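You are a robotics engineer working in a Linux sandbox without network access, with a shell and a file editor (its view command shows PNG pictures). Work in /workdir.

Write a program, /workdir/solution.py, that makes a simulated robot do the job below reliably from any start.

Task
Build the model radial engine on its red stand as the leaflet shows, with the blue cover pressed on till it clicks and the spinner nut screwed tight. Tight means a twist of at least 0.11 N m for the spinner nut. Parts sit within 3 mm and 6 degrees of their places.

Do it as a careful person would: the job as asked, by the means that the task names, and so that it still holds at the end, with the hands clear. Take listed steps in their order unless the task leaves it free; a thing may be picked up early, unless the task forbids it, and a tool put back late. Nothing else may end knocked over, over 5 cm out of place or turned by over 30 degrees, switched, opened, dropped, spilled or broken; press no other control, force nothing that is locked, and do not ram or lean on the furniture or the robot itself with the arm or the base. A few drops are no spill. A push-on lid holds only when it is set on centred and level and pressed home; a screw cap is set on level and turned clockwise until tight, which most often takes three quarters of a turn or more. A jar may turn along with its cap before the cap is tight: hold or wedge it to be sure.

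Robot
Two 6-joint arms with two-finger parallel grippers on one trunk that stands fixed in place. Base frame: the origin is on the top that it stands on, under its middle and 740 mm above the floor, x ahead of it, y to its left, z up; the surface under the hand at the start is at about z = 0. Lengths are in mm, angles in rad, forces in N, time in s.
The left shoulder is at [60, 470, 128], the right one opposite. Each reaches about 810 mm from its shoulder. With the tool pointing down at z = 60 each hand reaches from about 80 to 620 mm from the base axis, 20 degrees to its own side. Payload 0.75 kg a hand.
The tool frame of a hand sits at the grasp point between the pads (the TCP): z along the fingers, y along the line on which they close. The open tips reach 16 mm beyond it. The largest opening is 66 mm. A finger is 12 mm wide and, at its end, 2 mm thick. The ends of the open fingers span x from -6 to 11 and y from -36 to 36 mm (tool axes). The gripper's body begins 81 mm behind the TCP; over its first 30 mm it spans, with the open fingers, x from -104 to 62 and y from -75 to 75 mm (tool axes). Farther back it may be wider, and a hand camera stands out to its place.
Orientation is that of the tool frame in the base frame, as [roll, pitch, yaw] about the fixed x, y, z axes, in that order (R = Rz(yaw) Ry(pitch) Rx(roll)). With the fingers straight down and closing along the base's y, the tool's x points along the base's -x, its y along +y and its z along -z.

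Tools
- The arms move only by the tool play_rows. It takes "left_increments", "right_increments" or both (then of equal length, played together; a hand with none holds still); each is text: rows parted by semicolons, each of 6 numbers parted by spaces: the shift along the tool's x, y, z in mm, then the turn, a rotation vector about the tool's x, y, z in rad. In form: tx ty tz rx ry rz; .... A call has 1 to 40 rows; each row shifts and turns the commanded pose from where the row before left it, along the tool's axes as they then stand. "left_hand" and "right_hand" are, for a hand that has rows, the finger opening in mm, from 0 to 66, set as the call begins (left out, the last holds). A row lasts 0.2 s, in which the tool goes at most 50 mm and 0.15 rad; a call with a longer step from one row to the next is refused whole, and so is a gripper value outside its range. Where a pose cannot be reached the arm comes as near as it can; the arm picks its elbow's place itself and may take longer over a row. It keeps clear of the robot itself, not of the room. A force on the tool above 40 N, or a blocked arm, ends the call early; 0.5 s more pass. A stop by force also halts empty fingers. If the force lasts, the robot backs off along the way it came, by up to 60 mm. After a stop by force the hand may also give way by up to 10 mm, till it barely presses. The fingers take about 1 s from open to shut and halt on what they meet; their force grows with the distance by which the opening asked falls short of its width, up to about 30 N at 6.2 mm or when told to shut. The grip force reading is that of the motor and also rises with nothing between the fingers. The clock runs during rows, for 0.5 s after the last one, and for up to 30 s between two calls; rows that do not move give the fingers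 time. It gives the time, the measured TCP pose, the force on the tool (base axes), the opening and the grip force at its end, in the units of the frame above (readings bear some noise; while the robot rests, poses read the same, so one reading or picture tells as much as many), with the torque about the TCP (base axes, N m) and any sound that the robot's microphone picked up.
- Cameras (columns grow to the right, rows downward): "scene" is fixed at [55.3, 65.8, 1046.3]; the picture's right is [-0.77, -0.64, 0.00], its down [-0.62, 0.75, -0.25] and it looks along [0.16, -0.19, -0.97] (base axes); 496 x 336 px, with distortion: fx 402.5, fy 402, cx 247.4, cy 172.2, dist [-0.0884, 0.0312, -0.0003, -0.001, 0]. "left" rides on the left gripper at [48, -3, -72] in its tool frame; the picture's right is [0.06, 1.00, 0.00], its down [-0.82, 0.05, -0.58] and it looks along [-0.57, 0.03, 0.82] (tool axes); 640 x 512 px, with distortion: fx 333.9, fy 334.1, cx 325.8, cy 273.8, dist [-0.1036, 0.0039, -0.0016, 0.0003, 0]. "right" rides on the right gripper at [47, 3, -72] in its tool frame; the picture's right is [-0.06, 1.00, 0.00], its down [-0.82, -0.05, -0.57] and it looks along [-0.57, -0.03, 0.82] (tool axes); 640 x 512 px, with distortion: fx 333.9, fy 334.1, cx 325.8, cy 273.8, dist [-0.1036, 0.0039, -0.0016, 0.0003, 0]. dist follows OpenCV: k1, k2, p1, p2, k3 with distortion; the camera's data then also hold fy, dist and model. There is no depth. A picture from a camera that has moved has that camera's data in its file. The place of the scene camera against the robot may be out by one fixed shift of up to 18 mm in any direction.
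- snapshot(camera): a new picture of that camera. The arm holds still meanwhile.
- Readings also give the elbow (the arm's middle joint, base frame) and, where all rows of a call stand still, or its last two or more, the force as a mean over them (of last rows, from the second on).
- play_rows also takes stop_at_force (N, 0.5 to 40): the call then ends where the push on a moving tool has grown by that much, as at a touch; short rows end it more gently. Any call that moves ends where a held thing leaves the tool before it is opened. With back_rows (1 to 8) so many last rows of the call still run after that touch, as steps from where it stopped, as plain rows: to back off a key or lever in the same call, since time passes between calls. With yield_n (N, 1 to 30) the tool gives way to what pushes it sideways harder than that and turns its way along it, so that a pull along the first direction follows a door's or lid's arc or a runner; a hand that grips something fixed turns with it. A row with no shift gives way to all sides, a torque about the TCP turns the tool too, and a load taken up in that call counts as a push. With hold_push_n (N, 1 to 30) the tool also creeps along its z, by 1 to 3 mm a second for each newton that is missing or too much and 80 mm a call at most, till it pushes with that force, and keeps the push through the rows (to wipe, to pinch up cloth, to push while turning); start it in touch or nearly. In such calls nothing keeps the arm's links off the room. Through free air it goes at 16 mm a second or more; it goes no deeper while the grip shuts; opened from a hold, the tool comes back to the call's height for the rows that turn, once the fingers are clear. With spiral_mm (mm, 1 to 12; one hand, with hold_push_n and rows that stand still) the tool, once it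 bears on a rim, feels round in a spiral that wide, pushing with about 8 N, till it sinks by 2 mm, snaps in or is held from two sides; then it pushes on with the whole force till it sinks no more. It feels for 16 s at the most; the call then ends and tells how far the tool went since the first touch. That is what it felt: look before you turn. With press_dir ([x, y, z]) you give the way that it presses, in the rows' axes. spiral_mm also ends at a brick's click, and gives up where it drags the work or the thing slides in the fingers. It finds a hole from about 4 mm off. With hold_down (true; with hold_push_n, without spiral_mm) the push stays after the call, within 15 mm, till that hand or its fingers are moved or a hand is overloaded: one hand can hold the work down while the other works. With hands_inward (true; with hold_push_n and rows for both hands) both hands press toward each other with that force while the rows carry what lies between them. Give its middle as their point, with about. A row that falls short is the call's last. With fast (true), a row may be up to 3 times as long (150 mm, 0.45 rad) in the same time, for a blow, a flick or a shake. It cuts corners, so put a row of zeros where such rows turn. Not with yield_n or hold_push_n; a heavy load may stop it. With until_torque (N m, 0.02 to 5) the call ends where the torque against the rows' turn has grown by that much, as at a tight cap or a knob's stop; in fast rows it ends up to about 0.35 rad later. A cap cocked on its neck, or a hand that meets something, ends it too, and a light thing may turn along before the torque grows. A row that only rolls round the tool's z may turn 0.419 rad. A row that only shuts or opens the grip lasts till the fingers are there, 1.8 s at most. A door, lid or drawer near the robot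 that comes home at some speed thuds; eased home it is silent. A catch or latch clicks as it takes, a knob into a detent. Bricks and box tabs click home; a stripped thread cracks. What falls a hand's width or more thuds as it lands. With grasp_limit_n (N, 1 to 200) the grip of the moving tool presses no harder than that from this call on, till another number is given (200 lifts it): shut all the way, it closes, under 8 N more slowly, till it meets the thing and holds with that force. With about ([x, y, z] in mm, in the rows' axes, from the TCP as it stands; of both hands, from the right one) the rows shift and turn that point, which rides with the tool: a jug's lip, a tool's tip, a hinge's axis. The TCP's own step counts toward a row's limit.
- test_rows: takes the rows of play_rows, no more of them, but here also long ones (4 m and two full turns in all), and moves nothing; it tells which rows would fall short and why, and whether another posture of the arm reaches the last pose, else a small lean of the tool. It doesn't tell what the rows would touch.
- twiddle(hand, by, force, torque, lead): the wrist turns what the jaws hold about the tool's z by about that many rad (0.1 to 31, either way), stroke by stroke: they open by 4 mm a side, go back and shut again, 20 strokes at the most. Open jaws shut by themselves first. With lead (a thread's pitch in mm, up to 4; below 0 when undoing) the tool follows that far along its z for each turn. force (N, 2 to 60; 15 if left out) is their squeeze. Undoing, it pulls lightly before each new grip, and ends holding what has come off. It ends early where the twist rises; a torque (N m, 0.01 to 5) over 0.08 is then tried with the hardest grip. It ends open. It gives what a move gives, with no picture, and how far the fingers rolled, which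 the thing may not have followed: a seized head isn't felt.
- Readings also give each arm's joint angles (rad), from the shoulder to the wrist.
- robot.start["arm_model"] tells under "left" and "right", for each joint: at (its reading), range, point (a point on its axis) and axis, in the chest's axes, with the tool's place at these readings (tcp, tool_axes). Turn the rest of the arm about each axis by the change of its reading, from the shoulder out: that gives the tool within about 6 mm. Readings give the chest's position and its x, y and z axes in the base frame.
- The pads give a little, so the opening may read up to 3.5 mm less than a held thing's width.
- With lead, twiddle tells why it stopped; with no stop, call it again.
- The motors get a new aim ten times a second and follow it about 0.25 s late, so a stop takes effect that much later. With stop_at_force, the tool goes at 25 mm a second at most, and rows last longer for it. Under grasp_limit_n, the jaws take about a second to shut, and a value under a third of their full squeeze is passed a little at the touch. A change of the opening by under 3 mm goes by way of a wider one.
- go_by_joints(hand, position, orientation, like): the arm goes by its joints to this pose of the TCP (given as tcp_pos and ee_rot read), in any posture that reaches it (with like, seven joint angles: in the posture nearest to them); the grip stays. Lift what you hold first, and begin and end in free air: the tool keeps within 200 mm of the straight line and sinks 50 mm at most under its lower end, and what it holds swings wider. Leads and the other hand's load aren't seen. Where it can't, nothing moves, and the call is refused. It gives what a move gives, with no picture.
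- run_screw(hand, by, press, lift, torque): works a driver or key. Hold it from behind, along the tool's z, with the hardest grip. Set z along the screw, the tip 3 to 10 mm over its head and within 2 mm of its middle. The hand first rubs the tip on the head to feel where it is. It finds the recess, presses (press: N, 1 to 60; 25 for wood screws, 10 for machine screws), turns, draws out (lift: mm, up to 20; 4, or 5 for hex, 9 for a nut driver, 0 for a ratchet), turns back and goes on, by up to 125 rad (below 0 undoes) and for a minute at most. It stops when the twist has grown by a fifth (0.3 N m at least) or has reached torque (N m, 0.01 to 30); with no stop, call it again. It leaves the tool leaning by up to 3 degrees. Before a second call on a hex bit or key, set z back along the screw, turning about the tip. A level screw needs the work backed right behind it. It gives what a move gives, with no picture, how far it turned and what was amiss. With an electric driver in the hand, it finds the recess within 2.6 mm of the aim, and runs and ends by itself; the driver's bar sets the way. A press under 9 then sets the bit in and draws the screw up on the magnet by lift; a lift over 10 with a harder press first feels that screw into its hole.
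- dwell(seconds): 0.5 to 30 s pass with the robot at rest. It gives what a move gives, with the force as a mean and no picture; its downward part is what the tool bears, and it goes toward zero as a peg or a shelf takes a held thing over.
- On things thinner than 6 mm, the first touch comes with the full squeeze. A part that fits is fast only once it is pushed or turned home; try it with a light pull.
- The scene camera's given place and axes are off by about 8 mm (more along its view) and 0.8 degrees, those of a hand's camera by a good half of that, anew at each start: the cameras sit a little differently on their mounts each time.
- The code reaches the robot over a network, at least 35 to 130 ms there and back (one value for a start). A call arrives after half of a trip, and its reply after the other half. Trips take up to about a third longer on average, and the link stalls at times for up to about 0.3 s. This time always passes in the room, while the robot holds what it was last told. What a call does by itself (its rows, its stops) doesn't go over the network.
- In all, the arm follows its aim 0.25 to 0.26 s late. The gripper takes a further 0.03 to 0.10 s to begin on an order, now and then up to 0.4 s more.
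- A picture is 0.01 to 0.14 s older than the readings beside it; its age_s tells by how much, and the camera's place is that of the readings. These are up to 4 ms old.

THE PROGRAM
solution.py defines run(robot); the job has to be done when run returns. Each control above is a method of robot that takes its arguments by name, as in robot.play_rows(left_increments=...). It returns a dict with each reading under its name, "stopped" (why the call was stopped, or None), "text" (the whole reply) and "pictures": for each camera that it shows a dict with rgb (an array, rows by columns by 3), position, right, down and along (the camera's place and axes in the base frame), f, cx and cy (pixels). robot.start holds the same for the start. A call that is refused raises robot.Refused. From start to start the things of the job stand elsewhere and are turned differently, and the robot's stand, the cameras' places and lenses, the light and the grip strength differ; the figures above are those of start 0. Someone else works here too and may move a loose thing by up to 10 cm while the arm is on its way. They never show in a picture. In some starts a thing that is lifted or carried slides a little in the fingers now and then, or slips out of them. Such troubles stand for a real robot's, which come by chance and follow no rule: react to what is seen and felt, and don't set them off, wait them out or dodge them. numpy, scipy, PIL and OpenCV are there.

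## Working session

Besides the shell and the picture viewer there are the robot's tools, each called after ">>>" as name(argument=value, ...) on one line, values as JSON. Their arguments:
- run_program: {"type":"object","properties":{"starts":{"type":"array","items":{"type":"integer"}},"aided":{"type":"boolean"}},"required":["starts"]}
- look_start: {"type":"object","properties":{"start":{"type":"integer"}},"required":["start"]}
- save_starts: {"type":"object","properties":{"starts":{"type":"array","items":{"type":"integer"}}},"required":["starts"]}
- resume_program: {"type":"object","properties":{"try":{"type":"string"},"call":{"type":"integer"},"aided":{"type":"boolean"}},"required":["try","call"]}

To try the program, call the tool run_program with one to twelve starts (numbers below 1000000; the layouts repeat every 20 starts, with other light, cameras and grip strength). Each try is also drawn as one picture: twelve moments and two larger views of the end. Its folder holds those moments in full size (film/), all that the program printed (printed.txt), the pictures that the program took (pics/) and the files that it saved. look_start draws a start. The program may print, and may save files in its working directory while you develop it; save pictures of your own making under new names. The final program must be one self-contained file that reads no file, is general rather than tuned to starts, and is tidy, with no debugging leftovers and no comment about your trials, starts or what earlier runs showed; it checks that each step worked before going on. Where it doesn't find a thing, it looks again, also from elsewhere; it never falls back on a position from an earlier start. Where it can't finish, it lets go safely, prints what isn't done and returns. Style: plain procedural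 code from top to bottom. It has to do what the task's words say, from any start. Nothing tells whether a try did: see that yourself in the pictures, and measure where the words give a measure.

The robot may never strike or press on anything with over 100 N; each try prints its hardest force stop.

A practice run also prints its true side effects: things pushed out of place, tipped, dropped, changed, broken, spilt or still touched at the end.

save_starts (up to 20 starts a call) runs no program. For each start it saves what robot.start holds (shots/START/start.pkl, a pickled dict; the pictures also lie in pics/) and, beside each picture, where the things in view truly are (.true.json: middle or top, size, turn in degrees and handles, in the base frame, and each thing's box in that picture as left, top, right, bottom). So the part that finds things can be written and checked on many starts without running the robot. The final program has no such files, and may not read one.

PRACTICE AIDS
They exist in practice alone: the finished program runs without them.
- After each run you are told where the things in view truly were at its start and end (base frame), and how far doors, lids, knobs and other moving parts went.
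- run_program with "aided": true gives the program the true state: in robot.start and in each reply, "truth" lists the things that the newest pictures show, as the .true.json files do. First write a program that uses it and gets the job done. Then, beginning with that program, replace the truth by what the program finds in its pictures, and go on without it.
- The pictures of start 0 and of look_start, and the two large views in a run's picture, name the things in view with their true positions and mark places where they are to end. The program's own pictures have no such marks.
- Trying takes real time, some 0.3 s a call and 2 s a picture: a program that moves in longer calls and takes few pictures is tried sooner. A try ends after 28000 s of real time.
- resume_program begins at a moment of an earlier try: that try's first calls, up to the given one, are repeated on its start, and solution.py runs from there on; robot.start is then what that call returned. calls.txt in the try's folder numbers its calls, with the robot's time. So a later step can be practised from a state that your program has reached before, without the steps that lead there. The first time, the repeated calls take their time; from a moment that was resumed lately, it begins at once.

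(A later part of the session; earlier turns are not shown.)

```bash
cd /workdir/src; cat 50_find.py 55_survey.py
```

```text
# ---------------------------------------------------------------- finding the parts

MAT_COLOUR = np.float32([62, 95, 76])
COLOURS = dict(  # log of red over green, of blue over green and of brightness: middle, then spread
    mat=[(-.41, -.22, 4.2), (.07, .05, .4)], table=[(.15, -.29, 4.95), (.04, .05, .35)], blue=[(-.15, .12, 4.6), (.08, .06, .5)],
    grey=[(.02, -.04, 4.8), (.05, .06, .45)], black=[(.03, -.08, 3.3), (.12, .1, .45)], brass=[(.15, -1.2, 4.2), (.17, .4, .8)],
    orange=[(.46, -.48, 4.5), (.08, .15, .35)], red=[(.55, -.08, 4.1), (.15, .06, .4)])
LOOKS = dict(steel=dict(grey=1, black=.6, table=.1, mat=.1), shiny=dict(grey=1, black=.8, table=.8, mat=.8), black=dict(black=1, grey=.75),
             blue=dict(blue=1, grey=.2), red=dict(red=1),
             brass=dict(brass=1, grey=.25, orange=.2), copper=dict(orange=1, red=.3), wood=dict(orange=1, brass=.3, red=.2))


def develop(arm, pic):
    """Even out the camera's colour cast by the mat's green, and name the colour of each pixel."""
    pic.tones = cv2.GaussianBlur(np.float32(pic.rgb), (0, 0), .6) * np.float32(MAT_COLOUR / arm.green)
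    del pic.rgb
    r, g, b = cv2.split(np.log(cv2.GaussianBlur(pic.tones, (0, 0), .7) + 3))
    features = r - g, b - g, (r + g + b) / 3
    cost = [3.5 * np.log1p(sum(((f - m) / s) ** 2 for f, m, s in zip(features, *colour)) / 4) + np.log(np.prod(colour[1])).item()
            for colour in COLOURS.values()]
    pic.names = np.uint8(np.where(pic.free > 0, np.argmin(cost, 0), len(COLOURS)))


def colour_at(pic, X):
    """The index into COLOURS of what shows at each point; one beyond the last where nothing does."""
    u, v = np.moveaxis(np.int32(project(pic, X) + 1.5) - 1, -1, 0)
    rows, columns = pic.names.shape
    inside = (u >= 0) & (u < columns) & (v >= 0) & (v < rows)
    return np.where(inside, pic.names[v * inside, u * inside], len(COLOURS))


def likeness(paints, unseen):
    return np.array([[LOOKS[paint].get(name, 0) for name in COLOURS] + [unseen] for paint in paints], np.float32)


def colour_match(kind, T, pictures, count=150):
    """For each pose in T: how much of the shape's face has its own colours in the pictures."""
    pick = slice(0, None, len(kind.skin) // count + 1)
    X, normals = apply(T, kind.skin[pick]), kind.normals[pick] @ np.swapaxes(T[..., :3, :3], -1, -2)
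    table, total, weights = likeness(kind.paints[pick], .3), 0, 0
    for pic in pictures:
        to, names = pic.camera[:3, 3] - X, colour_at(pic, X)
        weight = np.maximum(np.sum(normals * to, -1), 0) / norm(to) ** 3 * np.where(names < len(COLOURS), 1, .3)
        total, weights = total + np.sum(weight * table[np.arange(len(table)), names], -1), weights + weight.sum(-1)
    return total / weights


def ground_height(X):
    return np.where(off_board(X) < 0, MAT, 0.)


def rested(kind, T):
    """The pose that a shape comes to when it is let down at T onto table and board."""
    points = np.vstack([kind.skin[::len(kind.skin) // 200 + 1], kind.corners]) - kind.middle
    T = T @ shift(*kind.middle)
    tips = np.c_[np.zeros((9, 3)), np.vstack([np.zeros(3), circle(2.5 * DEG, 0, 8)])]
    for _ in range(18):
        options = nudged(T, tips)
        X = apply(options, points)
        options[:, 2, 3] += (ground_height(X) - X[..., 2]).max(1)
        best = np.argmin(options[:, 2, 3] + .05 * (np.arange(9) > 0))
        T = options[best]
        if best == 0:
            break
    return T @ shift(*-kind.middle)


def best_views(pictures, X, count=3):
    """The pictures that show the points X best."""
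    def merit(pic):
        to = pic.camera[:3, 3] - X.mean(0)
        return np.mean(colour_at(pic, X) < len(COLOURS)) ** 2 * unit(to)[2] / norm(to)

    ranked = sorted(pictures, key=merit, reverse=True)[:count]
    return [pic for pic in ranked if merit(pic) > max(.4 * merit(ranked[0]), 5e-4)]


def spots_for(kind, pictures, places, cell=2.):
    """Where the pictures, laid flat, show a patch of this kind's colour and outline: position and heading, best first."""
    low, high = places.min(0) - kind.radius, places.max(0) + kind.radius
    X = np.stack(np.meshgrid(np.arange(low[0], high[0], cell), np.arange(low[1], high[1], cell), [0.], indexing='ij'), -1)[:, :, 0]
    plain = kind.paints != 'shiny'
    top = kind.skin[plain & (kind.normals[:, 2] > .5)]
    X[..., 2] = ground_height(X) * 1.3 + np.median(top[:, 2]) - kind.skin[:, 2].min()
    table, total, weights = likeness(set(kind.paints[plain]), 0).max(0), 0, 1e-6
    for pic in pictures:
        to, names = pic.camera[:3, 3] - X, colour_at(pic, X)
        weight = (names < len(COLOURS)) * unit(to)[..., 2] ** 4 / norm(to) ** 2 * 1e5
        total, weights = total + weight * table[names], weights + weight
    flat = np.float32(total / (weights + .03))
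    half, headings, scores = int(kind.radius / cell) + 6, np.arange(kind.headings) * np.pi / kind.headings, []
    for angle in headings:
        patch = np.zeros((2 * half + 1,) * 2, np.uint8)
        patch[tuple(np.int32(apply(turn(z=angle), kind.skin[plain & (kind.normals[:, 2] > -.5)] - kind.middle)[:, :2] / cell + half + .5).T)] = 1
        patch = cv2.morphologyEx(patch, cv2.MORPH_CLOSE, np.ones((2, 2)))
        halo = cv2.dilate(patch, np.ones((11, 11))) - cv2.dilate(patch, np.ones((3, 3)))
        scores.append(cv2.filter2D(flat, -1, patch / patch.sum() - halo / halo.sum()))
    score = np.max(scores, 0)
    peaks = np.argwhere((score == cv2.dilate(score, np.ones((13, 13)))) & (score > .1))
    spots = [Bag(at=X[i, j], heading=headings[np.argmax([s[i, j] for s in scores])], score=score[i, j]) for i, j in peaks]
    return sorted((s for s in spots if norm(places[:, :2] - s.at[:2]).min() < 30), key=lambda s: -s.score)


def levelled(kind, T):
    """T laid flat if it nearly is, and on the ground if it nearly is; also whether it lies flat."""
    ups = np.array([T[:3, :3] @ lie[2, :3] for lie in kind.lies + kind.odd_lies])
    up = ups[np.argmax(ups[:, 2])]
    flat = up[2] > np.cos(6 * DEG)
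    if flat:
        T = nudged(T @ shift(*kind.middle), np.r_[0, 0, 0, np.cross(up, UP)]) @ shift(*-kind.middle)
    X = apply(T, np.vstack([kind.skin, kind.corners]))
    gap = above_ground(X).min()
    return shift(z=-gap * (abs(gap) < 3.5)) @ T, flat


def judged(thing, T, pictures, prior, stages=(7, 4, 2.5)):
    fit = fit_shape(thing, T, pictures, prior, stages)
    fit.colour = colour_match(thing.kind, fit.pose, pictures, 400)
    fit.score = fit.match * fit.colour ** .5
    fit.good = fit.match > (.33 if {'shiny', 'brass'} & set(thing.kind.paints) else .42) and fit.colour > .42
    return fit


def pose_at(thing, spot, pictures, lies):
    """The best fit of a thing near a spot, whichever way it lies."""
    kind, fits = thing.kind, []
    for lie in lies:
        T = shift(*spot.at) @ turn(z=spot.heading) @ lie @ shift(*-kind.middle)
        for size in (1, .4):
            T = rested(kind, T)
            jolts = RANDOM.normal(size=(200, 6)) * [4, 4, 0, 0, 0, 5 / kind.radius] * size
            jolts[:, 2] = RANDOM.choice([0, 7], 200) * (off_board(spot.at) < 0)
            options = nudged(T, jolts)
            T = options[np.argsort(colour_match(kind, options, pictures))[-8:]].mean(0)
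            T[:3, :3] = Rotation.from_matrix(T[:3, :3]).as_matrix()
        sway = 12 if kind.headings > 1 else 6
        fit = judged(thing, T, pictures, near(T, 4, (sway, sway, 10)))
        sunk = -above_ground(apply(fit.pose, kind.corners)).min()
        fit.score -= .02 * max(sunk - 2, 0) + .01 * max(-sunk - 10, 0)
        fits.append(fit)
    return max(fits, key=lambda fit: fit.score)


def blank_engine(pic):
    """Take the colours of the engine and its parts out of a picture, lest they pass for a loose part's."""
    for thing in S.things:
        if thing.pose is not None and on_stand(thing):
            X = apply(thing.pose, thing.kind.skin)
            X = X[(X[:, 2] > STAND_TOP + 20) & (apply(inv(pic.camera), X)[:, 2] > 30)]
            if len(X):
                cv2.fillConvexPoly(pic.names, cv2.convexHull(np.int32(project(pic, X))), len(COLOURS))


def find(things, pictures, places, odd=False):
    """Give poses to lost things of one kind, as far as the pictures show such things at places not yet taken."""
    kind, fits = things[0].kind, []
    core = circle(56.5 * (kind is S.kinds.exhaust), 0, 4)
    spots = [s for s in spots_for(kind, pictures, places)
             if off_furniture(s.at, S.arms[0].stand) > 3 and off_things(s.at + core).max() > 2 and norm(s.at[:2]) > 60]
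    for spot in spots[:len(things) + 3]:
        views = best_views(pictures, spot.at + kind.skin[::50] - kind.middle)
        if views and spot.score > .3:
            fit = pose_at(things[0], spot, views, kind.lies + kind.odd_lies * odd)
            dbg('  spot', kind.name, spot.at, '%.2f %.2f %.2f' % (spot.score, fit.match, fit.colour), told(fit.pose))  # DBG
            fits += [(fit.score * spot.score, fit.pose)] * int(fit.good)
    things = list(things)
    for _, T in sorted(fits, key=lambda fit: -fit[0]):
        if things and np.mean(off_things(apply(T, kind.skin)) < -1) < .05:
            things.pop().pose = levelled(kind, T)[0]


def edge_match(thing, T, pic, blur):
    """For each pose in T, all near the thing's own: how well its outline lies on edges that are within blur pixels."""
    X, across = outline(thing.kind, apply(inv(thing.pose), pic.camera[:3, 3]), 90)
    shown = unobstructed(pic, apply(thing.pose, X), thing, S.things)
    if shown.sum() < 8:
        return np.ones(len(T))
    uv = project(pic, apply(T, X[shown]))
    step = blur * unit(project(pic, apply(T, (X + .1 * across)[shown])) - uv)
    inner, outer = sample(pic.tones, uv - step), sample(pic.tones, uv + step)
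    change = norm(outer - inner) / ((inner + outer).mean(-1) / 2 + 20) * (np.minimum(inner, outer).max(-1) > 0)
    return np.mean(change / (change + .3), -1)


def refit(thing, pic, mm, degrees, axes=np.eye(4), pivot=None):
    """The best fit in one picture near the pose that the thing is thought to have. It may have shifted by about
    mm along the given axes, and turned by about degrees round a pivot in its own frame."""
    pivot = shift(*(thing.kind.middle if pivot is None else pivot))
    prior = near(thing.pose @ pivot, mm, degrees, axes)
    scale = np.r_[np.broadcast_to(mm, 3), np.broadcast_to(degrees, 3) * DEG]

    def jolted(d):
        return nudged(thing.pose @ pivot, ((d * scale).reshape(-1, 2, 3) @ axes[:3, :3].T).reshape(-1, 6)) @ inv(pivot)

    jolts = RANDOM.normal(size=(900, 6)) * RANDOM.uniform(.4, 1.6, (900, 1))
    for blur, size in ((4, .35), (3, .2), (2, 0)):
        T = jolted(jolts)
        merit = edge_match(thing, T, pic, blur) * colour_match(thing.kind, T, [pic], 80) - .001 * norm(jolts) ** 2
        best = jolts[np.argsort(-merit)]
        jolts = np.vstack([best[:30], np.repeat(best[:30], 15, 0) + RANDOM.normal(size=(450, 6)) * size])
    starts = [np.zeros(6)]
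    for d in best[:60]:
        if len(starts) < 5 and norm(np.array(starts) - d).min() > .8:
            starts.append(d)

    def best_fit(poses):
        fits = [judged(thing, T, [pic], lambda U: prior(U @ pivot), (5, 3.5, 2.5)) for T in poses]
        return max(fits, key=lambda fit: fit.score - .002 * np.sum(prior(fit.pose @ pivot) ** 2))

    fit = best_fit(jolted(np.array(starts)))
    if fit.points:
        sizes, ways = np.linalg.eigh(fit.weight * np.outer(*[np.repeat([1, 1 / thing.kind.radius], 3)] * 2))
        vague = ways.T[:2] * np.repeat([1, 1 / thing.kind.radius], 3)
        fit = best_fit(nudged(fit.pose, np.array([(0, 0), (2, 0), (-2, 0), (0, 1.5), (0, -1.5)]) @ vague))
    return fit


# ---------------------------------------------------------------- calibration

MODEL_GUESS = np.r_[np.zeros(6), .015, 350, 0, 0, np.zeros(8)]
MODEL_SPREAD = np.r_[.03, .015, .015, .06, .04, .04, .008, 150, 150, 1.5, 4, 4, 5, .005, .005, .005, .004, .007]


def set_model(arm, x):
    arm.model = x
    arm.zero, arm.flex, arm.stand = x[:6], x[6], x[7:10]
    arm.mount = nudged(arm.given_mount, x[10:16])
    arm.base = shift(*arm.shoulder - arm.stand) @ turn(*x[16:]) @ shift(*-arm.shoulder)


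def whitener(weight, least):
    return np.linalg.inv(np.linalg.cholesky(np.linalg.inv(weight) + np.diag(np.square(least))))


def fit_model(arm):
    """Joint zeros, flex, the stand's place and the camera's seat, from the measured camera poses."""
    q = np.array([s.q for s in arm.sightings])
    seen = np.array([s.camera for s in arm.sightings])
    whiten = np.array([whitener(s.weight, np.r_[np.where(s.sure, .4, 30), .4, .0015, .0015, .0015]) for s in arm.sightings])

    def misfit(x):
        set_model(arm, x)
        tips = arm.tips.whiten @ difference(arm.mount @ arm.tips.pose, np.eye(4)) if arm.tips else []
        return np.r_[(whiten @ difference(seen, tool_at(arm, q) @ arm.mount)[..., None]).ravel(), tips, (x - MODEL_GUESS) / MODEL_SPREAD]

    arm.drift = np.zeros(6)
    fit = least_squares(misfit, arm.model, x_scale=MODEL_SPREAD, loss='soft_l1', f_scale=2., max_nfev=40)
    misfit(fit.x)
    if arm.tips: dbg(arm.name, 'misfit', np.sqrt(np.mean(fit.fun[:6 * len(q) + 6].reshape(-1, 6) ** 2, axis=1)).round(1), 'zero', arm.zero / DEG, 'stand', arm.stand, 'mount', arm.model[10:13])  # DBG


def learn_from(arm, pic):
    """Measure a picture's camera pose from the mat, and fit the arm's model to it. False if the mat doesn't tell it."""
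    first = len(arm.sightings) < 3
    fit = camera_from_grid(pic, first)
    if fit is None or fit.share < .75:
        return False
    for reach in (200, 20) if first else (20,):
        squares, leads = squares_off(pic, fit.camera, reach)
        fit.camera = shift(*-squares) @ fit.camera
    if leads.min() < 10 * first:
        return False
    colour = np.median(pic.rgb[green(pic) * pic.free > 0], 0)
    arm.sightings.append(Bag(q=pic.q, camera=fit.camera, weight=fit.weight, sure=leads > 45, colour=colour))
    arm.green = np.median([s.colour for s in arm.sightings], 0)
    fit_model(arm)
    return True


def learn_fingertips(arm, pictures):
    """Pin the camera's seat down by the open fingers, which stand out in the mean of many pictures."""
    mean = Bag(rgb=sum(np.float32(pic.rgb) for pic in pictures) / len(pictures), K=arm.lens.K, dist=arm.lens.dist,
               camera=arm.mount, free=np.ones(arm.lens.size, np.uint8))
    develop(arm, mean)
    fit = fit_shape(Bag(kind=S.kinds.fingertips, held=False), np.eye(4), [mean], near(np.eye(4), 2, 1), (12, 7, 4, 2.5), among=[])
    dbg('tips', difference(fit.pose, np.eye(4)) / [1, 1, 1, DEG, DEG, DEG], round(fit.match, 2), fit.points)  # DBG
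    if fit.match > .3:
        arm.tips = Bag(pose=inv(arm.mount) @ fit.pose, whiten=whitener(fit.weight, [.1, .1, .1, .004, .02, .003]))
        fit_model(arm)


# ---------------------------------------------------------------- looking around

SIGHT = np.array([-np.sin(17 * DEG), 0, np.cos(17 * DEG)])
STANCES = np.array([upright(yaw * DEG, lean * DEG) @ turn(x=roll * DEG)
                    for yaw in range(0, 360, 20) for lean in (-20, -5, 10, 25) for roll in (-20, 0, 20)])


def viewpoints(arm, target, distance):
    """Joint angles at which the hand's camera sees target from that far, clear of the fingers."""
    T = STANCES.copy()
    T[:, :3, 3] = target - T[:, :3, :3] @ (arm.mount[:3, 3] + distance * SIGHT)
    q = joints_for(arm, T)
    return q[within_reach(arm, T, q)]


def novelty(q, earlier):
    return np.min([norm((q - e) * [1, 1, 1, 1, 1, .4]) for e in earlier] + [np.full(len(q), 1.2)], 0)


def go_to_best(arm, options, merit):
    """Travel to the best of many joint angles that is free. False if none is."""
    for q in options[np.argsort(-merit)][:60]:
        if clearance(arm, tool_at(arm, q), OPEN) > 10 and route(arm, q, OPEN):
            travel(arm, q, OPEN)
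            return True
    return False


def covered(arm, camera, places):
    """Which places a camera sees well, or each of many cameras."""
    to = camera[..., None, :3, 3] - places
    free = sample(past_fingers(arm, OPEN), project(arm.lens, places, camera)) > 0
    engine = norm(places[:, :2] + to[..., :2] * (45 / to[..., 2:])) < 50
    return free & ~engine & (norm(to) < 420) & (unit(to)[..., 2] > .68)


def survey(arm, places, pictures, take, distance=300):
    """Add pictures until nearly every place is in two of them."""
    for _ in range(9):
        seen = sum((covered(arm, pic.camera, places) for pic in pictures), np.zeros(len(places)))
        want = np.maximum(2 - seen, 0) ** 2
        if want.sum() <= .1 * len(places):
            break
        options = np.vstack([viewpoints(arm, target, distance) for target in RANDOM.choice(places, 8, p=want / want.sum())])
        gain = covered(arm, tool_at(arm, options) @ arm.mount, places) @ want
        merit = gain * (.3 + novelty(options, [pic.q for pic in pictures])) / (8 + norm(options - arm.q))
        if not gain.any() or not go_to_best(arm, options, merit):
            break
        pictures.append(take(arm))
    return pictures


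def work_area(arm):
    """Places on this arm's half of the table."""
    x, y = np.meshgrid(np.arange(70, 580, 25.), np.arange(-20, 430, 25.) * arm.side)
    X = np.c_[x.ravel(), y.ravel(), np.full(x.size, 15.)] - arm.stand
    return X[(off_furniture(X, arm.stand) > 10) & (norm(X[:, :2]) > STAND_RADIUS)]


def study(arm):
    pic = snapshot(arm)
    learn_from(arm, pic)
    return pic


def get_bearings(arm):
    """Calibrate an arm on the mat while it looks over its half of the table. Gives the pictures."""
    pictures, tried = [], []
    while len(pictures) < 3:
        options = viewpoints(arm, [0, 15 * arm.side, STAND_TOP], 310)
        merit = novelty(options, tried) - .15 * norm(options - arm.q) - .8 * tilt(tool_at(arm, options))
        if len(tried) == 9 or not go_to_best(arm, options, merit):
            raise Trouble('the %s camera does not find the red stand on its mat' % arm.name)
        tried.append(arm.q)
        pic = snapshot(arm)
        if learn_from(arm, pic):
            pictures.append(pic)
    learn_fingertips(arm, survey(arm, work_area(arm), pictures, study))
    for pic in pictures:
        place_by_model(arm, pic)
        place_by_grid(arm, pic)
        develop(arm, pic)
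    return pictures


def take_turn(arm):
    """Get the other arm out of the way."""
    for other in S.arms:
        if other is not arm and norm(other.q - other.home) > .15:
            travel(other, other.home)


def take_stock():
    """Calibrate both arms and find the parts."""
    pictures = []
    for arm in S.arms:
        take_turn(arm)
        pictures += get_bearings(arm)
    places = np.vstack([work_area(arm) for arm in S.arms])
    for name in ('exhaust', 'propeller', 'cover', 'ignition', 'cylinder', 'nut', 'housing', 'spacer'):
        for thing in S.parts[name]:
            thing.pose = None
        find(S.parts[name], pictures, places)
    S.views = [Bag(camera=pic.camera, K=pic.K, dist=pic.dist, names=pic.names) for pic in pictures]


def search(thing):
    """Look for a part: first around where it was last, then all over the table."""
    for reach in (130, np.inf) if thing.last is not None else (np.inf,):
        middle = np.zeros(3) if thing.last is None else thing.last
        for arm in sorted(S.arms, key=lambda arm: norm(arm.shoulder - arm.stand - middle)):
            places = work_area(arm)
            places = places[norm((places - middle)[:, :2]) < reach]
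            if thing.pose is None and len(places):
                take_turn(arm)
                pictures = survey(arm, places, [], look, 260)
                for pic in pictures:
                    blank_engine(pic)
                if pictures:
                    find([thing], pictures, places, odd=True)
    if thing.pose is None:
        raise Trouble('the %s is nowhere to be seen' % thing.kind.name)


def lose(thing):
    thing.last, thing.pose, thing.held, thing.failed = thing.pose[:3, 3], None, False, []
```

```bash
cd /workdir/src; cat 60_plan.py
```

```text
# ---------------------------------------------------------------- planning grips

TIP = shift(*-FINGERTIP)
HOVER, LIFT, LAST_STRETCH = 40., 34., 19.
ROOM_TO_TAKE, ROOM_TO_LEAVE = 12., 7.
DETOUR = 1.5


def grip(T, gap, cost, seating=False, aside=0.):
    """A tool pose in a part's frame, given by where the fingertips come; the part's width there; how much worse than
    the best the grip is; whether it can seat the part; and how far off the part's middle the open fingers stand."""
    return T @ shift(y=aside) @ TIP, gap, cost, seating, aside


def side_grips(gap, heights, yaws=(0,)):
    return [grip(shift(z=height + 5 * abs(np.sin(lean))) @ upright(yaw, lean), gap,
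                 ((lean - .1) / .7) ** 2 + 4 * yaw ** 2 + .15 * (height - heights[0]), abs(lean) < .75)
            for lean in np.arange(-50, 51, 10) * DEG for height in heights for yaw in yaws]


def toppled_grips(gap, height):
    return [grip(shift(z=height) @ upright(0, side * lean * DEG) @ shift(z=4), gap, 2)
            for lean in (62, 72, 82, 95, 110, 125, 150, 175) for side in (-1, 1)]


def blade_grips():
    """For a propeller whose hub is out of reach: near the end of a blade; or at its root, only to drag it off a wall."""
    return [grip(shift(x, 0, z) @ upright(yaw, lean * DEG), gap, cost + z / 5, aside=aside)
            for x, z, gap, cost, aside in [(105, 2, 20.2, 3, 0)] + [(20, z, 12.4, 2, side * 4.5) for z in (3, 5, 6.5) for side in (1, -1)]
            for yaw in (0, np.pi) for lean in (-15, 0, 15)]


def ring_grips():
    """Astride the tube, leaning out to clear the shaft; less deep where the ring lies on the ground."""
    return [grip(shift(0, -56.5, 5) @ turn(x=roll * DEG) @ upright(yaw, lean * DEG) @ shift(z=depth), 10, (lean / 15) ** 2 + 6 - depth, True)
            for roll, depth in ((10, 6), (20, 6), (30, 6), (10, 4), (8, 2.5)) for yaw in (0, np.pi) for lean in (-15, 0, 15)]


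def cylinder_grips():
    """Across the barrel, with the camera over the foot to seat it; and from end to end, to roll it over."""
    across = [grip(shift(-8, 0, 0) @ turn(x=roll * DEG) @ upright(yaw, lean * DEG) @ shift(z=5), 23,
                   (wrap(roll, 180) / 30) ** 2 + ((lean - 12) / 35) ** 2 + .3 * (yaw != 0), abs(roll) < 90 and abs(lean) < 40 and yaw == 0)
              for roll in (-20, -10, 0, 10, 20, 180) for yaw in (np.pi, 0) for lean in (-48, -32, -24, -16, -8, 0, 8, 16, 24, 32, 48)]
    return across + [grip(turn(x=roll * DEG) @ upright(yaw), 56.6, 1) for roll in range(0, 360, 10) for yaw in (np.pi / 2, -np.pi / 2)]


def teach_handling(kinds):
    """For each kind: its grips, the turns that leave it the same, its seat on the engine, the point that goes
    in first, and its gates: the heights over the seat at which it meets something narrow, and how true it must be there."""
    round_about = 24
    for kind, holds, count, seat, gates in (
            (kinds.exhaust, ring_grips(), round_about, shift(z=33), [(6, .6)]),
            (kinds.cylinder, cylinder_grips(), 1, shift(53.4, 0, 57.5), [(18.5, .33)]),
            (kinds.cover, side_grips(31.8, [9.5]), round_about, shift(z=67.1), [(67.9, .9), (39.4, .35)]),
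            (kinds.ignition, side_grips(44.8, [1.6]), round_about, shift(z=73.9), [(12.6, .45)]),
            (kinds.housing, side_grips(32.5, [1.5]) + toppled_grips(32.5, 3), round_about, shift(z=86.7), [(48.3, .9), (19.8, .35)]),
            (kinds.propeller, side_grips(25.5, [2.5, 5, 8], (-.25, 0, .25)) + blade_grips(), 2,
             shift(z=106.8) @ turn(z=np.pi / 2), [(28.2, .35)]),
            (kinds.spacer, side_grips(22.7, [1.4]) + toppled_grips(22.7, 4), round_about, shift(z=118.8), [(16.2, .4)]),
            (kinds.nut, side_grips(25.8, [1.5]) + toppled_grips(25.8, 5), round_about, shift(z=133.3), [(2, .35)])):
        kind.grips = Bag(**dict(zip(('poses', 'gaps', 'costs', 'seating', 'asides'), map(np.array, zip(*holds)))))
        kind.seat, kind.gates = seat, gates
        kind.turns = np.array([turn(z=2 * np.pi * k / count) for k in range(count)])
        kind.nose = (-26.5, 0, -9) if kind is kinds.cylinder else (0, 0, 0)


def seen_free(X):
    """Whether some picture showed bare ground behind each of these points."""
    free = np.zeros(X.shape[:-1], bool)
    for pic in S.views:
        eye = pic.camera[:3, 3]
        behind = X + (X - eye) * (X[..., 2:] - MAT / 2) / (eye[2] - X[..., 2:])
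        free |= colour_at(pic, X) == np.where(off_board(behind) < 0, list(COLOURS).index('mat'), list(COLOURS).index('table'))
    return free


def strain(arm, T, rise):
    """How awkward these tool poses are; infinite where the arm cannot reach them, or not from behind and above."""
    q = joints_for(arm, T)
    able = within_reach(arm, T, q) & (T[..., 2, 2] < -.45)
    for other in (T @ shift(z=-HOVER), shift(z=rise) @ T):
        able &= within_reach(arm, other, joints_for(arm, other))
    cost = (np.arccos(np.clip(-T[..., 2, 2], -1, 1)) / .9) ** 2 + 2 * np.maximum(.9 - q[..., 2], 0) + .15 * q[..., 3] ** 2
    return np.where(able, cost, np.inf)


def elbow_room(arm, T, gap, room, thing):
    """The hand's clearance at each of these poses: on the way there, open, shut on the thing, and lifting it."""
    opening = min(gap + room, OPEN)
    stages = (T @ shift(z=-HOVER / 2), opening), (T, opening), (T, gap), (shift(z=LIFT * .7) @ T, gap)
    return np.minimum.reduce([clearance(arm, U, width, but=[thing]) for U, width in stages])


def crowding(arm, T, gap, room, thing):
    """How cramped the hand is at each of these poses; infinite where it doesn't fit."""
    spare = elbow_room(arm, T, gap, room, thing)
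    return np.where(spare > -1.2, .25 * np.maximum(4.5 - spare, 0) + 6 * (spare < .6), np.inf)


def visits(arm, thing, poses, room, rise, usable=True):
    """The cost of having the hand at the thing, for each of its poses (rows) and grips (columns)."""
    holds = thing.kind.grips
    T = poses[:, None] @ holds.poses
    cost = np.where(usable, strain(arm, T, rise), np.inf)
    for gap in np.unique(holds.gaps):
        rows, columns = np.nonzero(np.isfinite(cost) & (holds.gaps == gap))
        for first in range(0, len(rows), 60):
            some = rows[first:first + 60], columns[first:first + 60]
            cost[some] += crowding(arm, T[some], gap, room, thing)
    return cost


def taking(arm, thing):
    """Like visits, for picking the thing up. Unseen spots and grips that have failed count against."""
    kind = thing.kind
    poses = thing.pose @ kind.turns
    cost = visits(arm, thing, poses, ROOM_TO_TAKE, lift_for(thing))
    rows, columns = np.nonzero(np.isfinite(cost))
    T = poses[rows] @ kind.grips.poses[columns]
    if len(T) and not on_stand(thing):
        tips = np.array([(x, y, 16.) for x in (-2, 3, 8) for y in (-1, 1)]) * (kind.grips.gaps[columns, None, None] * [0, .5, 0] + [1, 7, 1])
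        cost[rows, columns] += 1.2 * (1 - seen_free(apply(T, tips)).mean(1))
    for failed in thing.failed:
        cost[rows, columns] += 2 * np.exp(-(norm(T[:, :3, :3] - failed[:3, :3]).sum(1) / 1.2) ** 2)
    return cost


def lift_for(thing):
    """How far a thing must rise to come free of pegs, or of the engine if it is on it."""
    if not on_stand(thing):
        return LIFT
    return max(clear_height(thing.kind) + thing.kind.seat[2, 3] - thing.pose[2, 3], 10)


def clear_height(kind):
    """The height over its seat from which a part is let down."""
    return (kind.gates[0][0] if kind is S.kinds.cylinder else SHAFT_TOP - kind.seat[2, 3]) + 10


def laid(kind, lie):
    return shift(z=-apply(lie, kind.corners)[:, 2].min()) @ lie


def parking_places(thing, lie):
    """Places and headings on the mat at which the thing could be put down, to be taken again; those seen bare come first."""
    kind = thing.kind
    x, y = np.meshgrid(np.arange(-140, 80, 30.), np.arange(-210, 211, 30.))
    spots = np.c_[x.ravel(), y.ravel(), np.full(x.size, MAT)]
    around = spots[:, None] + np.vstack([circle(r, 2) for r in np.linspace(8, 62 if 50 < kind.radius < 70 else 40, 5)])
    free = ((off_things(around + [0, 0, 10], [thing]).min(1) > 10) & (off_rests(around).min(1) > 0)
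            & (norm(spots[:, :2] - S.engine.pose[:2, 3]) > STAND_RADIUS + 45))
    rank = norm(spots - [-60, 0, 0]) + 1000 * (seen_free(around).mean(1) < .97)
    places = np.array([shift(*spot) @ turn(z=yaw * DEG) for spot in spots[free][np.argsort(rank[free])]
                       for yaw in range(0, 360, 30)]).reshape(-1, 4, 4)
    X = apply(places @ laid(kind, lie), kind.skin[::len(kind.skin) // 100 + 1])
    room = np.minimum.reduce([off_things(X, [thing]), off_things(X + 36 * UP, [thing]), off_furniture(X, S.arms[0].stand), off_rests(X) + 8])
    return places[room.min(1) > 9][:144]


def ways_to_lie(thing):
    """How a thing may be let go, and how it then lies. A toppled round part rights itself from a slant."""
    kind, slant = thing.kind, min(tilt(thing.pose), 125 * DEG)
    if slant < 45 * DEG or len(kind.turns) < 3:
        return [(lie, lie) for lie in (kind.lies[::2] + kind.odd_lies[:int(slant > 120 * DEG)] if slant > 45 * DEG else kind.lies[:1])]
    return [pair for side in (1, -1) for pair in ((turn(y=side * 32 * DEG), np.eye(4)), (turn(y=side * slant),) * 2)]


def parking_table(thing):
    """Poses at which the thing may be let go and at which it then lies, and the cost of having a hand at them, by pose, arm and grip."""
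    kind, holds, poses, costs = thing.kind, thing.kind.grips, [], []
    hands = [apply(G, np.vstack([fingers(min(gap + ROOM_TO_TAKE, OPEN)), S.body])) for G, gap in zip(holds.poses, holds.gaps)]
    for lies in ways_to_lie(thing):
        lies = np.array([laid(kind, lie) for lie in lies])
        base = np.where([[apply(lie, X)[:, 2].min() > 1 for X in hands] for lie in lies], holds.costs, np.inf)
        for place in parking_places(thing, lies[1]):
            poses.append(place @ lies)
            costs.append([strain(arm, poses[-1][:, None] @ holds.poses, LIFT) + base for arm in S.arms])
    return np.array(poses), np.array(costs)


def move_of(thing, takes, which, goal, cost, parking):
    a, g = which
    holds = thing.kind.grips
    return Bag(arm=S.arms[a], thing=thing, turn=thing.kind.turns[np.argmin(takes[a, :, g])], grip=holds.poses[g], gap=holds.gaps[g],
               aside=holds.asides[g], goal=goal, cost=cost, parking=parking)


def best_of(cost):
    return np.unravel_index(np.argmin(cost), cost.shape)


def by_parking(thing, takes, seating):
    """The best move to a parking pose from which the thing gets to its seat in at most three more; None if there is none."""
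    holds, checked = thing.kind.grips, set()
    poses, at = parking_table(thing)
    for _ in range(400 * bool(len(poses))):
        via = np.full_like(at[:, :, 0], np.inf)
        for _ in range(3):
            onward = at[:, :, 1] + np.minimum(seating, via.min(0))
            via = at[:, :, 0] + onward.min((1, 2), keepdims=True) + DETOUR
        total = via + takes.min(1)
        p, *first = best_of(total)
        if not np.isfinite(total.min()):
            break
        unchecked = {(p, 0, *first), (p, 1, *best_of(onward[p]))} - checked
        if not unchecked:
            return move_of(thing, takes, first, poses[p, 0], total.min(), True)
        for p, when, a, g in unchecked:
            at[p, a, when, g] += crowding(S.arms[a], poses[p, when] @ holds.poses[g], holds.gaps[g], ROOM_TO_TAKE, thing)
        checked |= unchecked
    return None


def plan(things, seat):
    """The best next move to bring one of these like things to a seat: straight there, or to a parking pose first."""
    kind, moves = things[0].kind, []
    goals = seat @ kind.turns
    gives = np.array([visits(arm, things[0], S.engine.pose @ goals, ROOM_TO_LEAVE, clear_height(kind), kind.grips.seating) for arm in S.arms])
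    seating = gives.min(1) + kind.grips.costs
    takes = [np.array([taking(arm, thing) for arm in S.arms]) for thing in things]
    for thing, take in zip(things, takes):
        cost = take.min(1) + seating
        a, g = best_of(cost)
        moves.append(move_of(thing, take, (a, g), goals[np.argmin(gives[a, :, g])], cost[a, g], False))
    for thing, take in sorted(zip(things, takes), key=lambda pair: (pair[1] + kind.grips.costs).min()):
        best = min(move.cost for move in moves)
        if best > seating.min() + DETOUR * (1.5 + thing.parked) and not any(move.parking for move in moves):
            moves += filter(None, [by_parking(thing, take, seating)])
    return min(moves, key=lambda move: move.cost)
```

```bash
cd /workdir/src; cat 70_handle.py
```

```text
# ---------------------------------------------------------------- picking and placing

def check_in_hand(arm, pic):
    """Measure how the load sits in the fingers: much as it was gripped, unless the picture shows plainly that it has slid.
    Small round parts show their tilt poorly."""
    thing, tool = arm.load, tool_at(arm)
    thing.pose, squat = tool @ thing.gripped, thing.kind.radius < 36 and len(thing.kind.turns) > 1
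    pads, sway = shift(*apply(inv(thing.gripped), PADS)), (1.5, .6, 1) if squat else (3, 4, 3)
    prior = near(thing.pose @ pads, (1, .5, 1), sway, tool)
    fits = [judged(thing, tool @ thing.in_hand, [pic], lambda T: prior(T @ pads), (4, 2.5))]
    fits += [refit(thing, pic, (2.5, .5, 3), degrees, tool, pads[:3, 3]) for degrees in [sway] * int(squat) + [(4, 8, 2.5)]]
    best = np.argmax([fit.score - doubt for fit, doubt in zip(fits, (0, .035, .12))])
    dbg('   in hand', 'SLID' * best, told(inv(tool) @ fits[best].pose, thing.gripped), '%.2f %.2f' % (fits[best].match, fits[best].colour), np.array([f.score for f in fits]), 'w', arm.width, truth_near(thing.kind, fits[best].pose))  # DBG
    if fits[best].match > .3:
        thing.in_hand = inv(tool) @ fits[best].pose
        thing.gripped = thing.in_hand if best else thing.gripped
    thing.pose = tool @ thing.in_hand


def check_engine(pic):
    """Measure where the engine stands; it is loose on the mat. Once the cover hides the crankcase, the parts on it help."""
    names = ('cylinder', 'cover', 'housing', 'spacer') if S.parts['cover'][0].done else ()
    riders = [thing for name in names for thing in S.parts[name] if thing.done]
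    flat = shift(*S.engine.pose[:2, 3]) @ turn(z=heading(S.engine.pose))
    fit = fit_shape(S.engine, flat, [pic], near(flat, (1.5, 1.5, .5), (.1, .1, 2)), count=500, riders=riders)
    if fit.match < .38:
        wide = fit_shape(S.engine, flat, [pic], near(flat, (8, 8, .5), (.1, .1, 8)), (40, 40, 28, 20, 14, 7, 4, 2.5), 500, riders=riders)
        dbg('   WIDE', told(fit.pose), told(wide.pose), '%.2f %.2f' % (fit.match, wide.match))  # DBG
        fit = wide if wide.match > fit.match + .06 else fit
    dbg('   engine', told(fit.pose), '%.2f' % fit.match, fit.points, 'grid', getattr(pic, 'grid', None))  # DBG
    if fit.match > .28:
        moved, S.engine.pose = fit.pose @ inv(S.engine.pose), fit.pose
        for thing in S.things[1:]:
            if thing.pose is not None and not thing.held and on_stand(thing):
                thing.pose = moved @ thing.pose


def check_place(arm, thing):
    """Look at a part that should lie before the hand, and measure its pose. False if it isn't there."""
    pic = look(arm)
    if on_stand(thing):
        check_engine(pic)
        fit = refit(thing, pic, (1.2, 1.2, 2.5), (3, 3, 4))
    else:
        sway = 2 if levelled(thing.kind, thing.pose)[1] else 5
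        fit = refit(thing, pic, (4, 4, .8), (sway, sway, 8))
    dbg('   place', thing.kind.name, told(fit.pose), 'moved', told(fit.pose, thing.pose), '%.2f %.2f' % (fit.match, fit.colour), truth_near(thing.kind, fit.pose))  # DBG
    if fit.good:
        thing.pose = fit.pose @ turn(z=-heading(inv(thing.pose) @ fit.pose) * (len(thing.kind.turns) > 2))
    return fit.good


def reach_round(arm, T):
    """Bring the open fingers to the tool pose T, along their own direction. False if they don't get there."""
    glide(arm, T @ shift(z=-22), 7)
    settle(arm, T @ shift(z=-22), 1.8, 4, 2.5 * DEG, tries=2)
    glide(arm, T, 4, rest=2)
    settle(arm, T, 1.3, .8, 2.5 * DEG, tries=3)
    miss = apply(inv(T) @ tool_at(arm), FINGERTIP) - FINGERTIP
    dbg('   at grip', miss)  # DBG
    return norm(miss) < 4


def take_hold(move):
    """Check that the part still lies there, and shut the fingers on it."""
    arm, thing = move.arm, move.thing
    thing.pose = thing.pose @ move.turn
    opening, planned = min(move.gap + ROOM_TO_TAKE, OPEN), thing.pose @ move.grip
    thing.failed.append(planned)
    take_turn(arm)
    travel(arm, joints_for(arm, planned @ shift(z=-HOVER)), opening)
    if not check_place(arm, thing):
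        lose(thing)
        raise Trouble('the %s is not where it was' % thing.kind.name)
    T = thing.pose @ move.grip
    spare, expected = elbow_room(arm, np.array([T, planned]), move.gap, ROOM_TO_TAKE, thing)
    if norm((T - planned)[:3, 3]) > 8 or spare < min(expected, .6) - 1.1:
        thing.failed.pop()
        raise Trouble('the %s has shifted' % thing.kind.name)
    if not reach_round(arm, T):
        raise Trouble('the fingers did not get round the %s' % thing.kind.name)
    set_grip(arm, 0, 4, grasp_limit_n=200)
    dbg('   shut', arm.width, arm.squeeze)  # DBG
    if not move.gap - 7.5 < arm.width < move.gap + 3:
        raise Trouble('the fingers did not close on the %s' % thing.kind.name)
    tool = tool_at(arm)
    thing.in_hand = inv(tool) @ thing.pose
    thing.in_hand[1, 3] -= apply(inv(tool) @ T, FINGERTIP)[1] - move.aside
    thing.gripped, thing.held, thing.gap, arm.load = thing.in_hand, True, arm.width, thing


def lift(arm):
    thing, tool = arm.load, tool_at(arm)
    height = lift_for(thing)
    plunge(arm, shift(z=min(height, 14)) @ tool, FINGERTIP)
    glide(arm, shift(z=height) @ tool, 6)
    check_in_hand(arm, look(arm))
    thing.failed = []


def let_go(arm):
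    """Open the fingers a little and draw back. Easing off first could pull the cover from its catch."""
    thing = arm.load
    if not (thing.kind is S.kinds.cover and S.cover_fast):
        relax(arm)
    thing.pose, thing.held, arm.load = tool_at(arm) @ thing.in_hand, False, None
    set_grip(arm, thing.gap + 1 + ROOM_TO_LEAVE)
    glide(arm, tool_at(arm) @ shift(z=-HOVER), 6)


def holding_at(thing, T, height):
    """The tool pose that holds a thing so high over the pose T."""
    return shift(z=height) @ T @ inv(thing.in_hand)


def leave(arm):
    """Let go of the load on the ground, and see how it has come to lie."""
    thing = arm.load
    let_go(arm)
    thing.pose, thing.parked, thing.failed = levelled(thing.kind, rested(thing.kind, thing.pose))[0], thing.parked + 1, []
    if not check_place(arm, thing):
        lose(thing)


def drag(arm, aside):
    """Slide the load away from what it lies hard against."""
    tool = tool_at(arm)
    glide(arm, shift(*tool[:2, 1] * 4.5 * aside, .5) @ tool, 3, free=False)
    leave(arm)


def park(arm, goal):
    thing = arm.load
    travel(arm, joints_for(arm, holding_at(thing, goal, LIFT)))
    check_in_hand(arm, look(arm))
    glide(arm, holding_at(thing, goal, 5), 6)
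    settle(arm, holding_at(thing, goal, 5), 4, 3, 2.5 * DEG, tries=1)
    plunge(arm, holding_at(thing, goal, -1.5))
    leave(arm)


def sight(arm, goal):
    """Measure the load and the engine in one picture, and make sure that the load can still be seated as it is held."""
    thing, pic = arm.load, look(arm)
    check_in_hand(arm, pic)
    check_engine(pic)
    T = holding_at(thing, S.engine.pose @ goal, 0)
    if joints_for(arm, T)[2] < .45 or clearance(arm, T, thing.gap + 1, but=[thing]) < -2.5:
        raise Trouble('the %s has slid too far in the fingers' % thing.kind.name)


def off_seat(arm, goal):
    """Where the load's leading point is, against where it has to end."""
    nose = arm.load.kind.nose
    return apply(tool_at(arm) @ arm.load.in_hand, nose) - apply(S.engine.pose @ goal, nose)


def pass_gate(arm, goal, gate, across):
    """Line the load up just over a narrow place and let it in; failing that, feel around it."""
    thing = arm.load
    if off_seat(arm, goal)[2] > gate + 15:
        glide(arm, holding_at(thing, S.engine.pose @ goal, gate + 5), 4, free=False)
        sight(arm, goal)
    for aside in np.vstack([np.zeros((2, 3)), circle(.9, 0, 4), circle(1.5, 0, 5)]):
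        T, nose = holding_at(thing, S.engine.pose @ goal @ shift(*aside), gate), apply(thing.in_hand, thing.kind.nose)
        rise = jacobian(arm, nose)[:, 1]
        lean = rise[3:] / rise[2] * (.7 * gate if gate < LAST_STRETCH else 0)  # the shoulder takes it back on the way down
        settle(arm, nudged(T @ shift(*nose), np.r_[0, 0, 4, lean]) @ shift(*-nose), 2.5, 2, 1.2 * DEG, nose)
        line_up(arm, nose, apply(T, nose), across)
        dbg('   over gate', off_seat(arm, goal))  # DBG
        for _ in range(2):
            if off_seat(arm, goal)[2] > gate - 3.3:
                swing(arm, nose, off_seat(arm, goal)[2] - gate + 4.5)
                dbg('   by arm', off_seat(arm, goal))  # DBG
        sight(arm, goal)
        dbg('   gate', gate, off_seat(arm, goal))  # DBG
        if off_seat(arm, goal)[2] < max(gate - 2.3, .6) or norm(off_seat(arm, goal) / [1.2, 1.2, 2.3]) < 1:
            return
        swing(arm, nose, off_seat(arm, goal)[2] - gate - 4)
        sight(arm, goal)
    raise Trouble('the %s does not go in' % thing.kind.name)


def snap_on(arm, point):
    """Press ever harder till the cover has clicked."""
    for force in (6, 10, 15, 20, 26, 32):
        if not S.cover_fast:
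            bear_down(arm, force, point, 3)
    return S.cover_fast


def insert(arm, goal):
    thing = arm.load
    travel(arm, joints_for(arm, holding_at(thing, S.engine.pose @ goal, clear_height(thing.kind))))
    sight(arm, goal)
    for gate, across in thing.kind.gates:
        pass_gate(arm, goal, gate, across)
    for attempt in range(3):
        if attempt:
            sight(arm, goal)
        if attempt or off_seat(arm, goal)[2] > LAST_STRETCH:
            glide(arm, holding_at(thing, S.engine.pose @ goal, 7), 4, free=False)
        nose = apply(thing.in_hand, thing.kind.nose)
        plunge(arm, holding_at(thing, S.engine.pose @ goal, -2), nose)
        if snap_on(arm, nose) if thing.kind is S.kinds.cover else off_seat(arm, goal)[2] < 3.3:
            break
        dbg('   STUCK', off_seat(arm, goal))  # DBG
    dbg('   down', off_seat(arm, goal))  # DBG
    let_go(arm)
    check_seat(arm, thing, goal)
    if not thing.done:
        raise Trouble('the %s is not on its seat' % thing.kind.name)


def check_seat(arm, thing, goal):
    """Count a part as done if a picture shows it on its seat, rather than on a ledge over it or where it was left."""
    pic, fits = look(arm), []
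    check_engine(pic)
    seat = S.engine.pose @ goal
    guesses = [seat] + [shift(z=gate) @ seat for gate, _ in thing.kind.gates if gate > 8]
    if thing.pose is not None and norm((thing.pose - seat)[:3, 3]) > 4:
        guesses.append(thing.pose)
    for T in guesses:
        thing.pose = T
        fits.append(refit(thing, pic, *(((.5, .5, 2.5), (3, 3, 6)) if T is seat else ((1.5, 1.5, 2.5), (5, 5, 6)))))
    fit = max(fits, key=lambda fit: fit.good + fit.score + .05 * (fit is fits[0]))
    off = inv(seat) @ fit.pose
    dbg('   ON', thing.kind.name, told(off), '%.2f %.2f' % (fit.match, fit.colour), np.array([f.score for f in fits]), truth_near(thing.kind, fit.pose))  # DBG
    slack = 2.5 if thing.kind is S.kinds.cylinder else 4
    thing.done = fit.good and norm(off[:2, 3]) < 3 and off[2, 3] < slack and tilt(off) < 12 * DEG
    thing.pose = seat if thing.done and len(thing.kind.turns) > 2 else fit.pose
    if not fit.good:
        lose(thing)


def look_at_seat(thing, goal):
    """See whether a part that was lost over the engine has dropped onto it."""
    arm, target = nearer_arm(), apply(S.engine.pose @ goal, thing.kind.middle)
    take_turn(arm)
    options = viewpoints(arm, target, 165)
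    steepness = unit((tool_at(arm, options) @ arm.mount)[:, :3, 3] - target)[:, 2]
    if go_to_best(arm, options, -np.abs(steepness - .9) - .02 * norm(options - arm.q)):
        check_seat(arm, thing, goal)


def put_aside(arm):
    """Put the load down on bare mat."""
    thing = arm.load
    thing.pose = tool_at(arm) @ thing.in_hand
    lie = max((lie for lie, _ in ways_to_lie(thing)), key=lambda lie: thing.pose[2, :3] @ lie[2, :3])
    poses = parking_places(thing, lie) @ laid(thing.kind, lie)
    cost = strain(arm, poses @ inv(thing.in_hand), LIFT)
    if on_stand(thing):
        glide(arm, shift(z=lift_for(thing)) @ tool_at(arm), 4, free=False)
    for P in poses[np.argsort(cost)][:np.isfinite(cost).sum()]:
        if clearance(arm, P @ inv(thing.in_hand), thing.gap + ROOM_TO_LEAVE, but=[thing]) > -2.5:
            return park(arm, P)


def recover():
    """After a mishap: hands empty and clear."""
    for arm in S.arms:
        for step in (put_aside, put_aside, let_go):
            try:
                if arm.load:
                    step(arm)
            except Exception as trouble:
                dbg('CLEARING', trouble, '' if isinstance(trouble, Trouble) else __import__('traceback').format_exc())  # DBG
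                print('While clearing up:', trouble)
        if clearance(arm, tool_at(arm), arm.width) < 10:
            if arm.grip < arm.width - 3:
                set_grip(arm, arm.width + ROOM_TO_LEAVE)
            glide(arm, tool_at(arm) @ shift(z=-HOVER), 6)


def persist(step, *args, tries=3):
    """Do a step, and after a mishap clear up and do it again."""
    for left in reversed(range(tries)):
        try:
            return step(*args)
        except Exception as trouble:
            dbg('TROUBLE', trouble, '' if isinstance(trouble, Trouble) else __import__('traceback').format_exc())  # DBG
            recover()
            if not left:
                raise
            print('Trying again:', trouble)


def bring(name, slot):
    """Bring a loose part of this kind to its seat on the engine, by way of the mat where it needs another grip."""
    things = [thing for thing in S.parts[name] if not thing.done]
    seat = turn(z=slot * SECTOR) @ things[0].kind.seat
    for _ in range(5):
        for thing in things:
            if thing.pose is None and thing.last is not None and norm(thing.last[:2]) < STAND_RADIUS + 30:
                look_at_seat(thing, seat)
                if thing.done:
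                    return
            if thing.pose is None and (thing.last is not None or all(other.pose is None for other in things)):
                search(thing)
        found = [thing for thing in things if thing.pose is not None]
        for thing in found:
            thing.pose = levelled(thing.kind, thing.pose)[0]
        begun = [thing for thing in found if thing.parked or on_stand(thing)]
        move = plan(begun or found, seat)
        if not np.isfinite(move.cost):
            lose(move.thing)
            raise Trouble('no hand can take the %s as it lies' % move.thing.kind.name)
        dbg('MOVE', move.arm.name, move.thing.kind.name, told(move.thing.pose), 'park ' + told(move.goal) if move.parking else 'seat', '%.1f' % move.cost, 'grip', told(move.grip @ turn(y=np.pi)))  # DBG
        take_hold(move)
        if move.aside:
            drag(move.arm, move.aside)
            continue
        lift(move.arm)
        if not move.parking:
            return insert(move.arm, move.goal)
        park(move.arm, move.goal)
    raise Trouble('the %s does not get into a grip that seats it' % things[0].kind.name)


def mount(name, slot):
    persist(bring, name, slot, tries=8)
```

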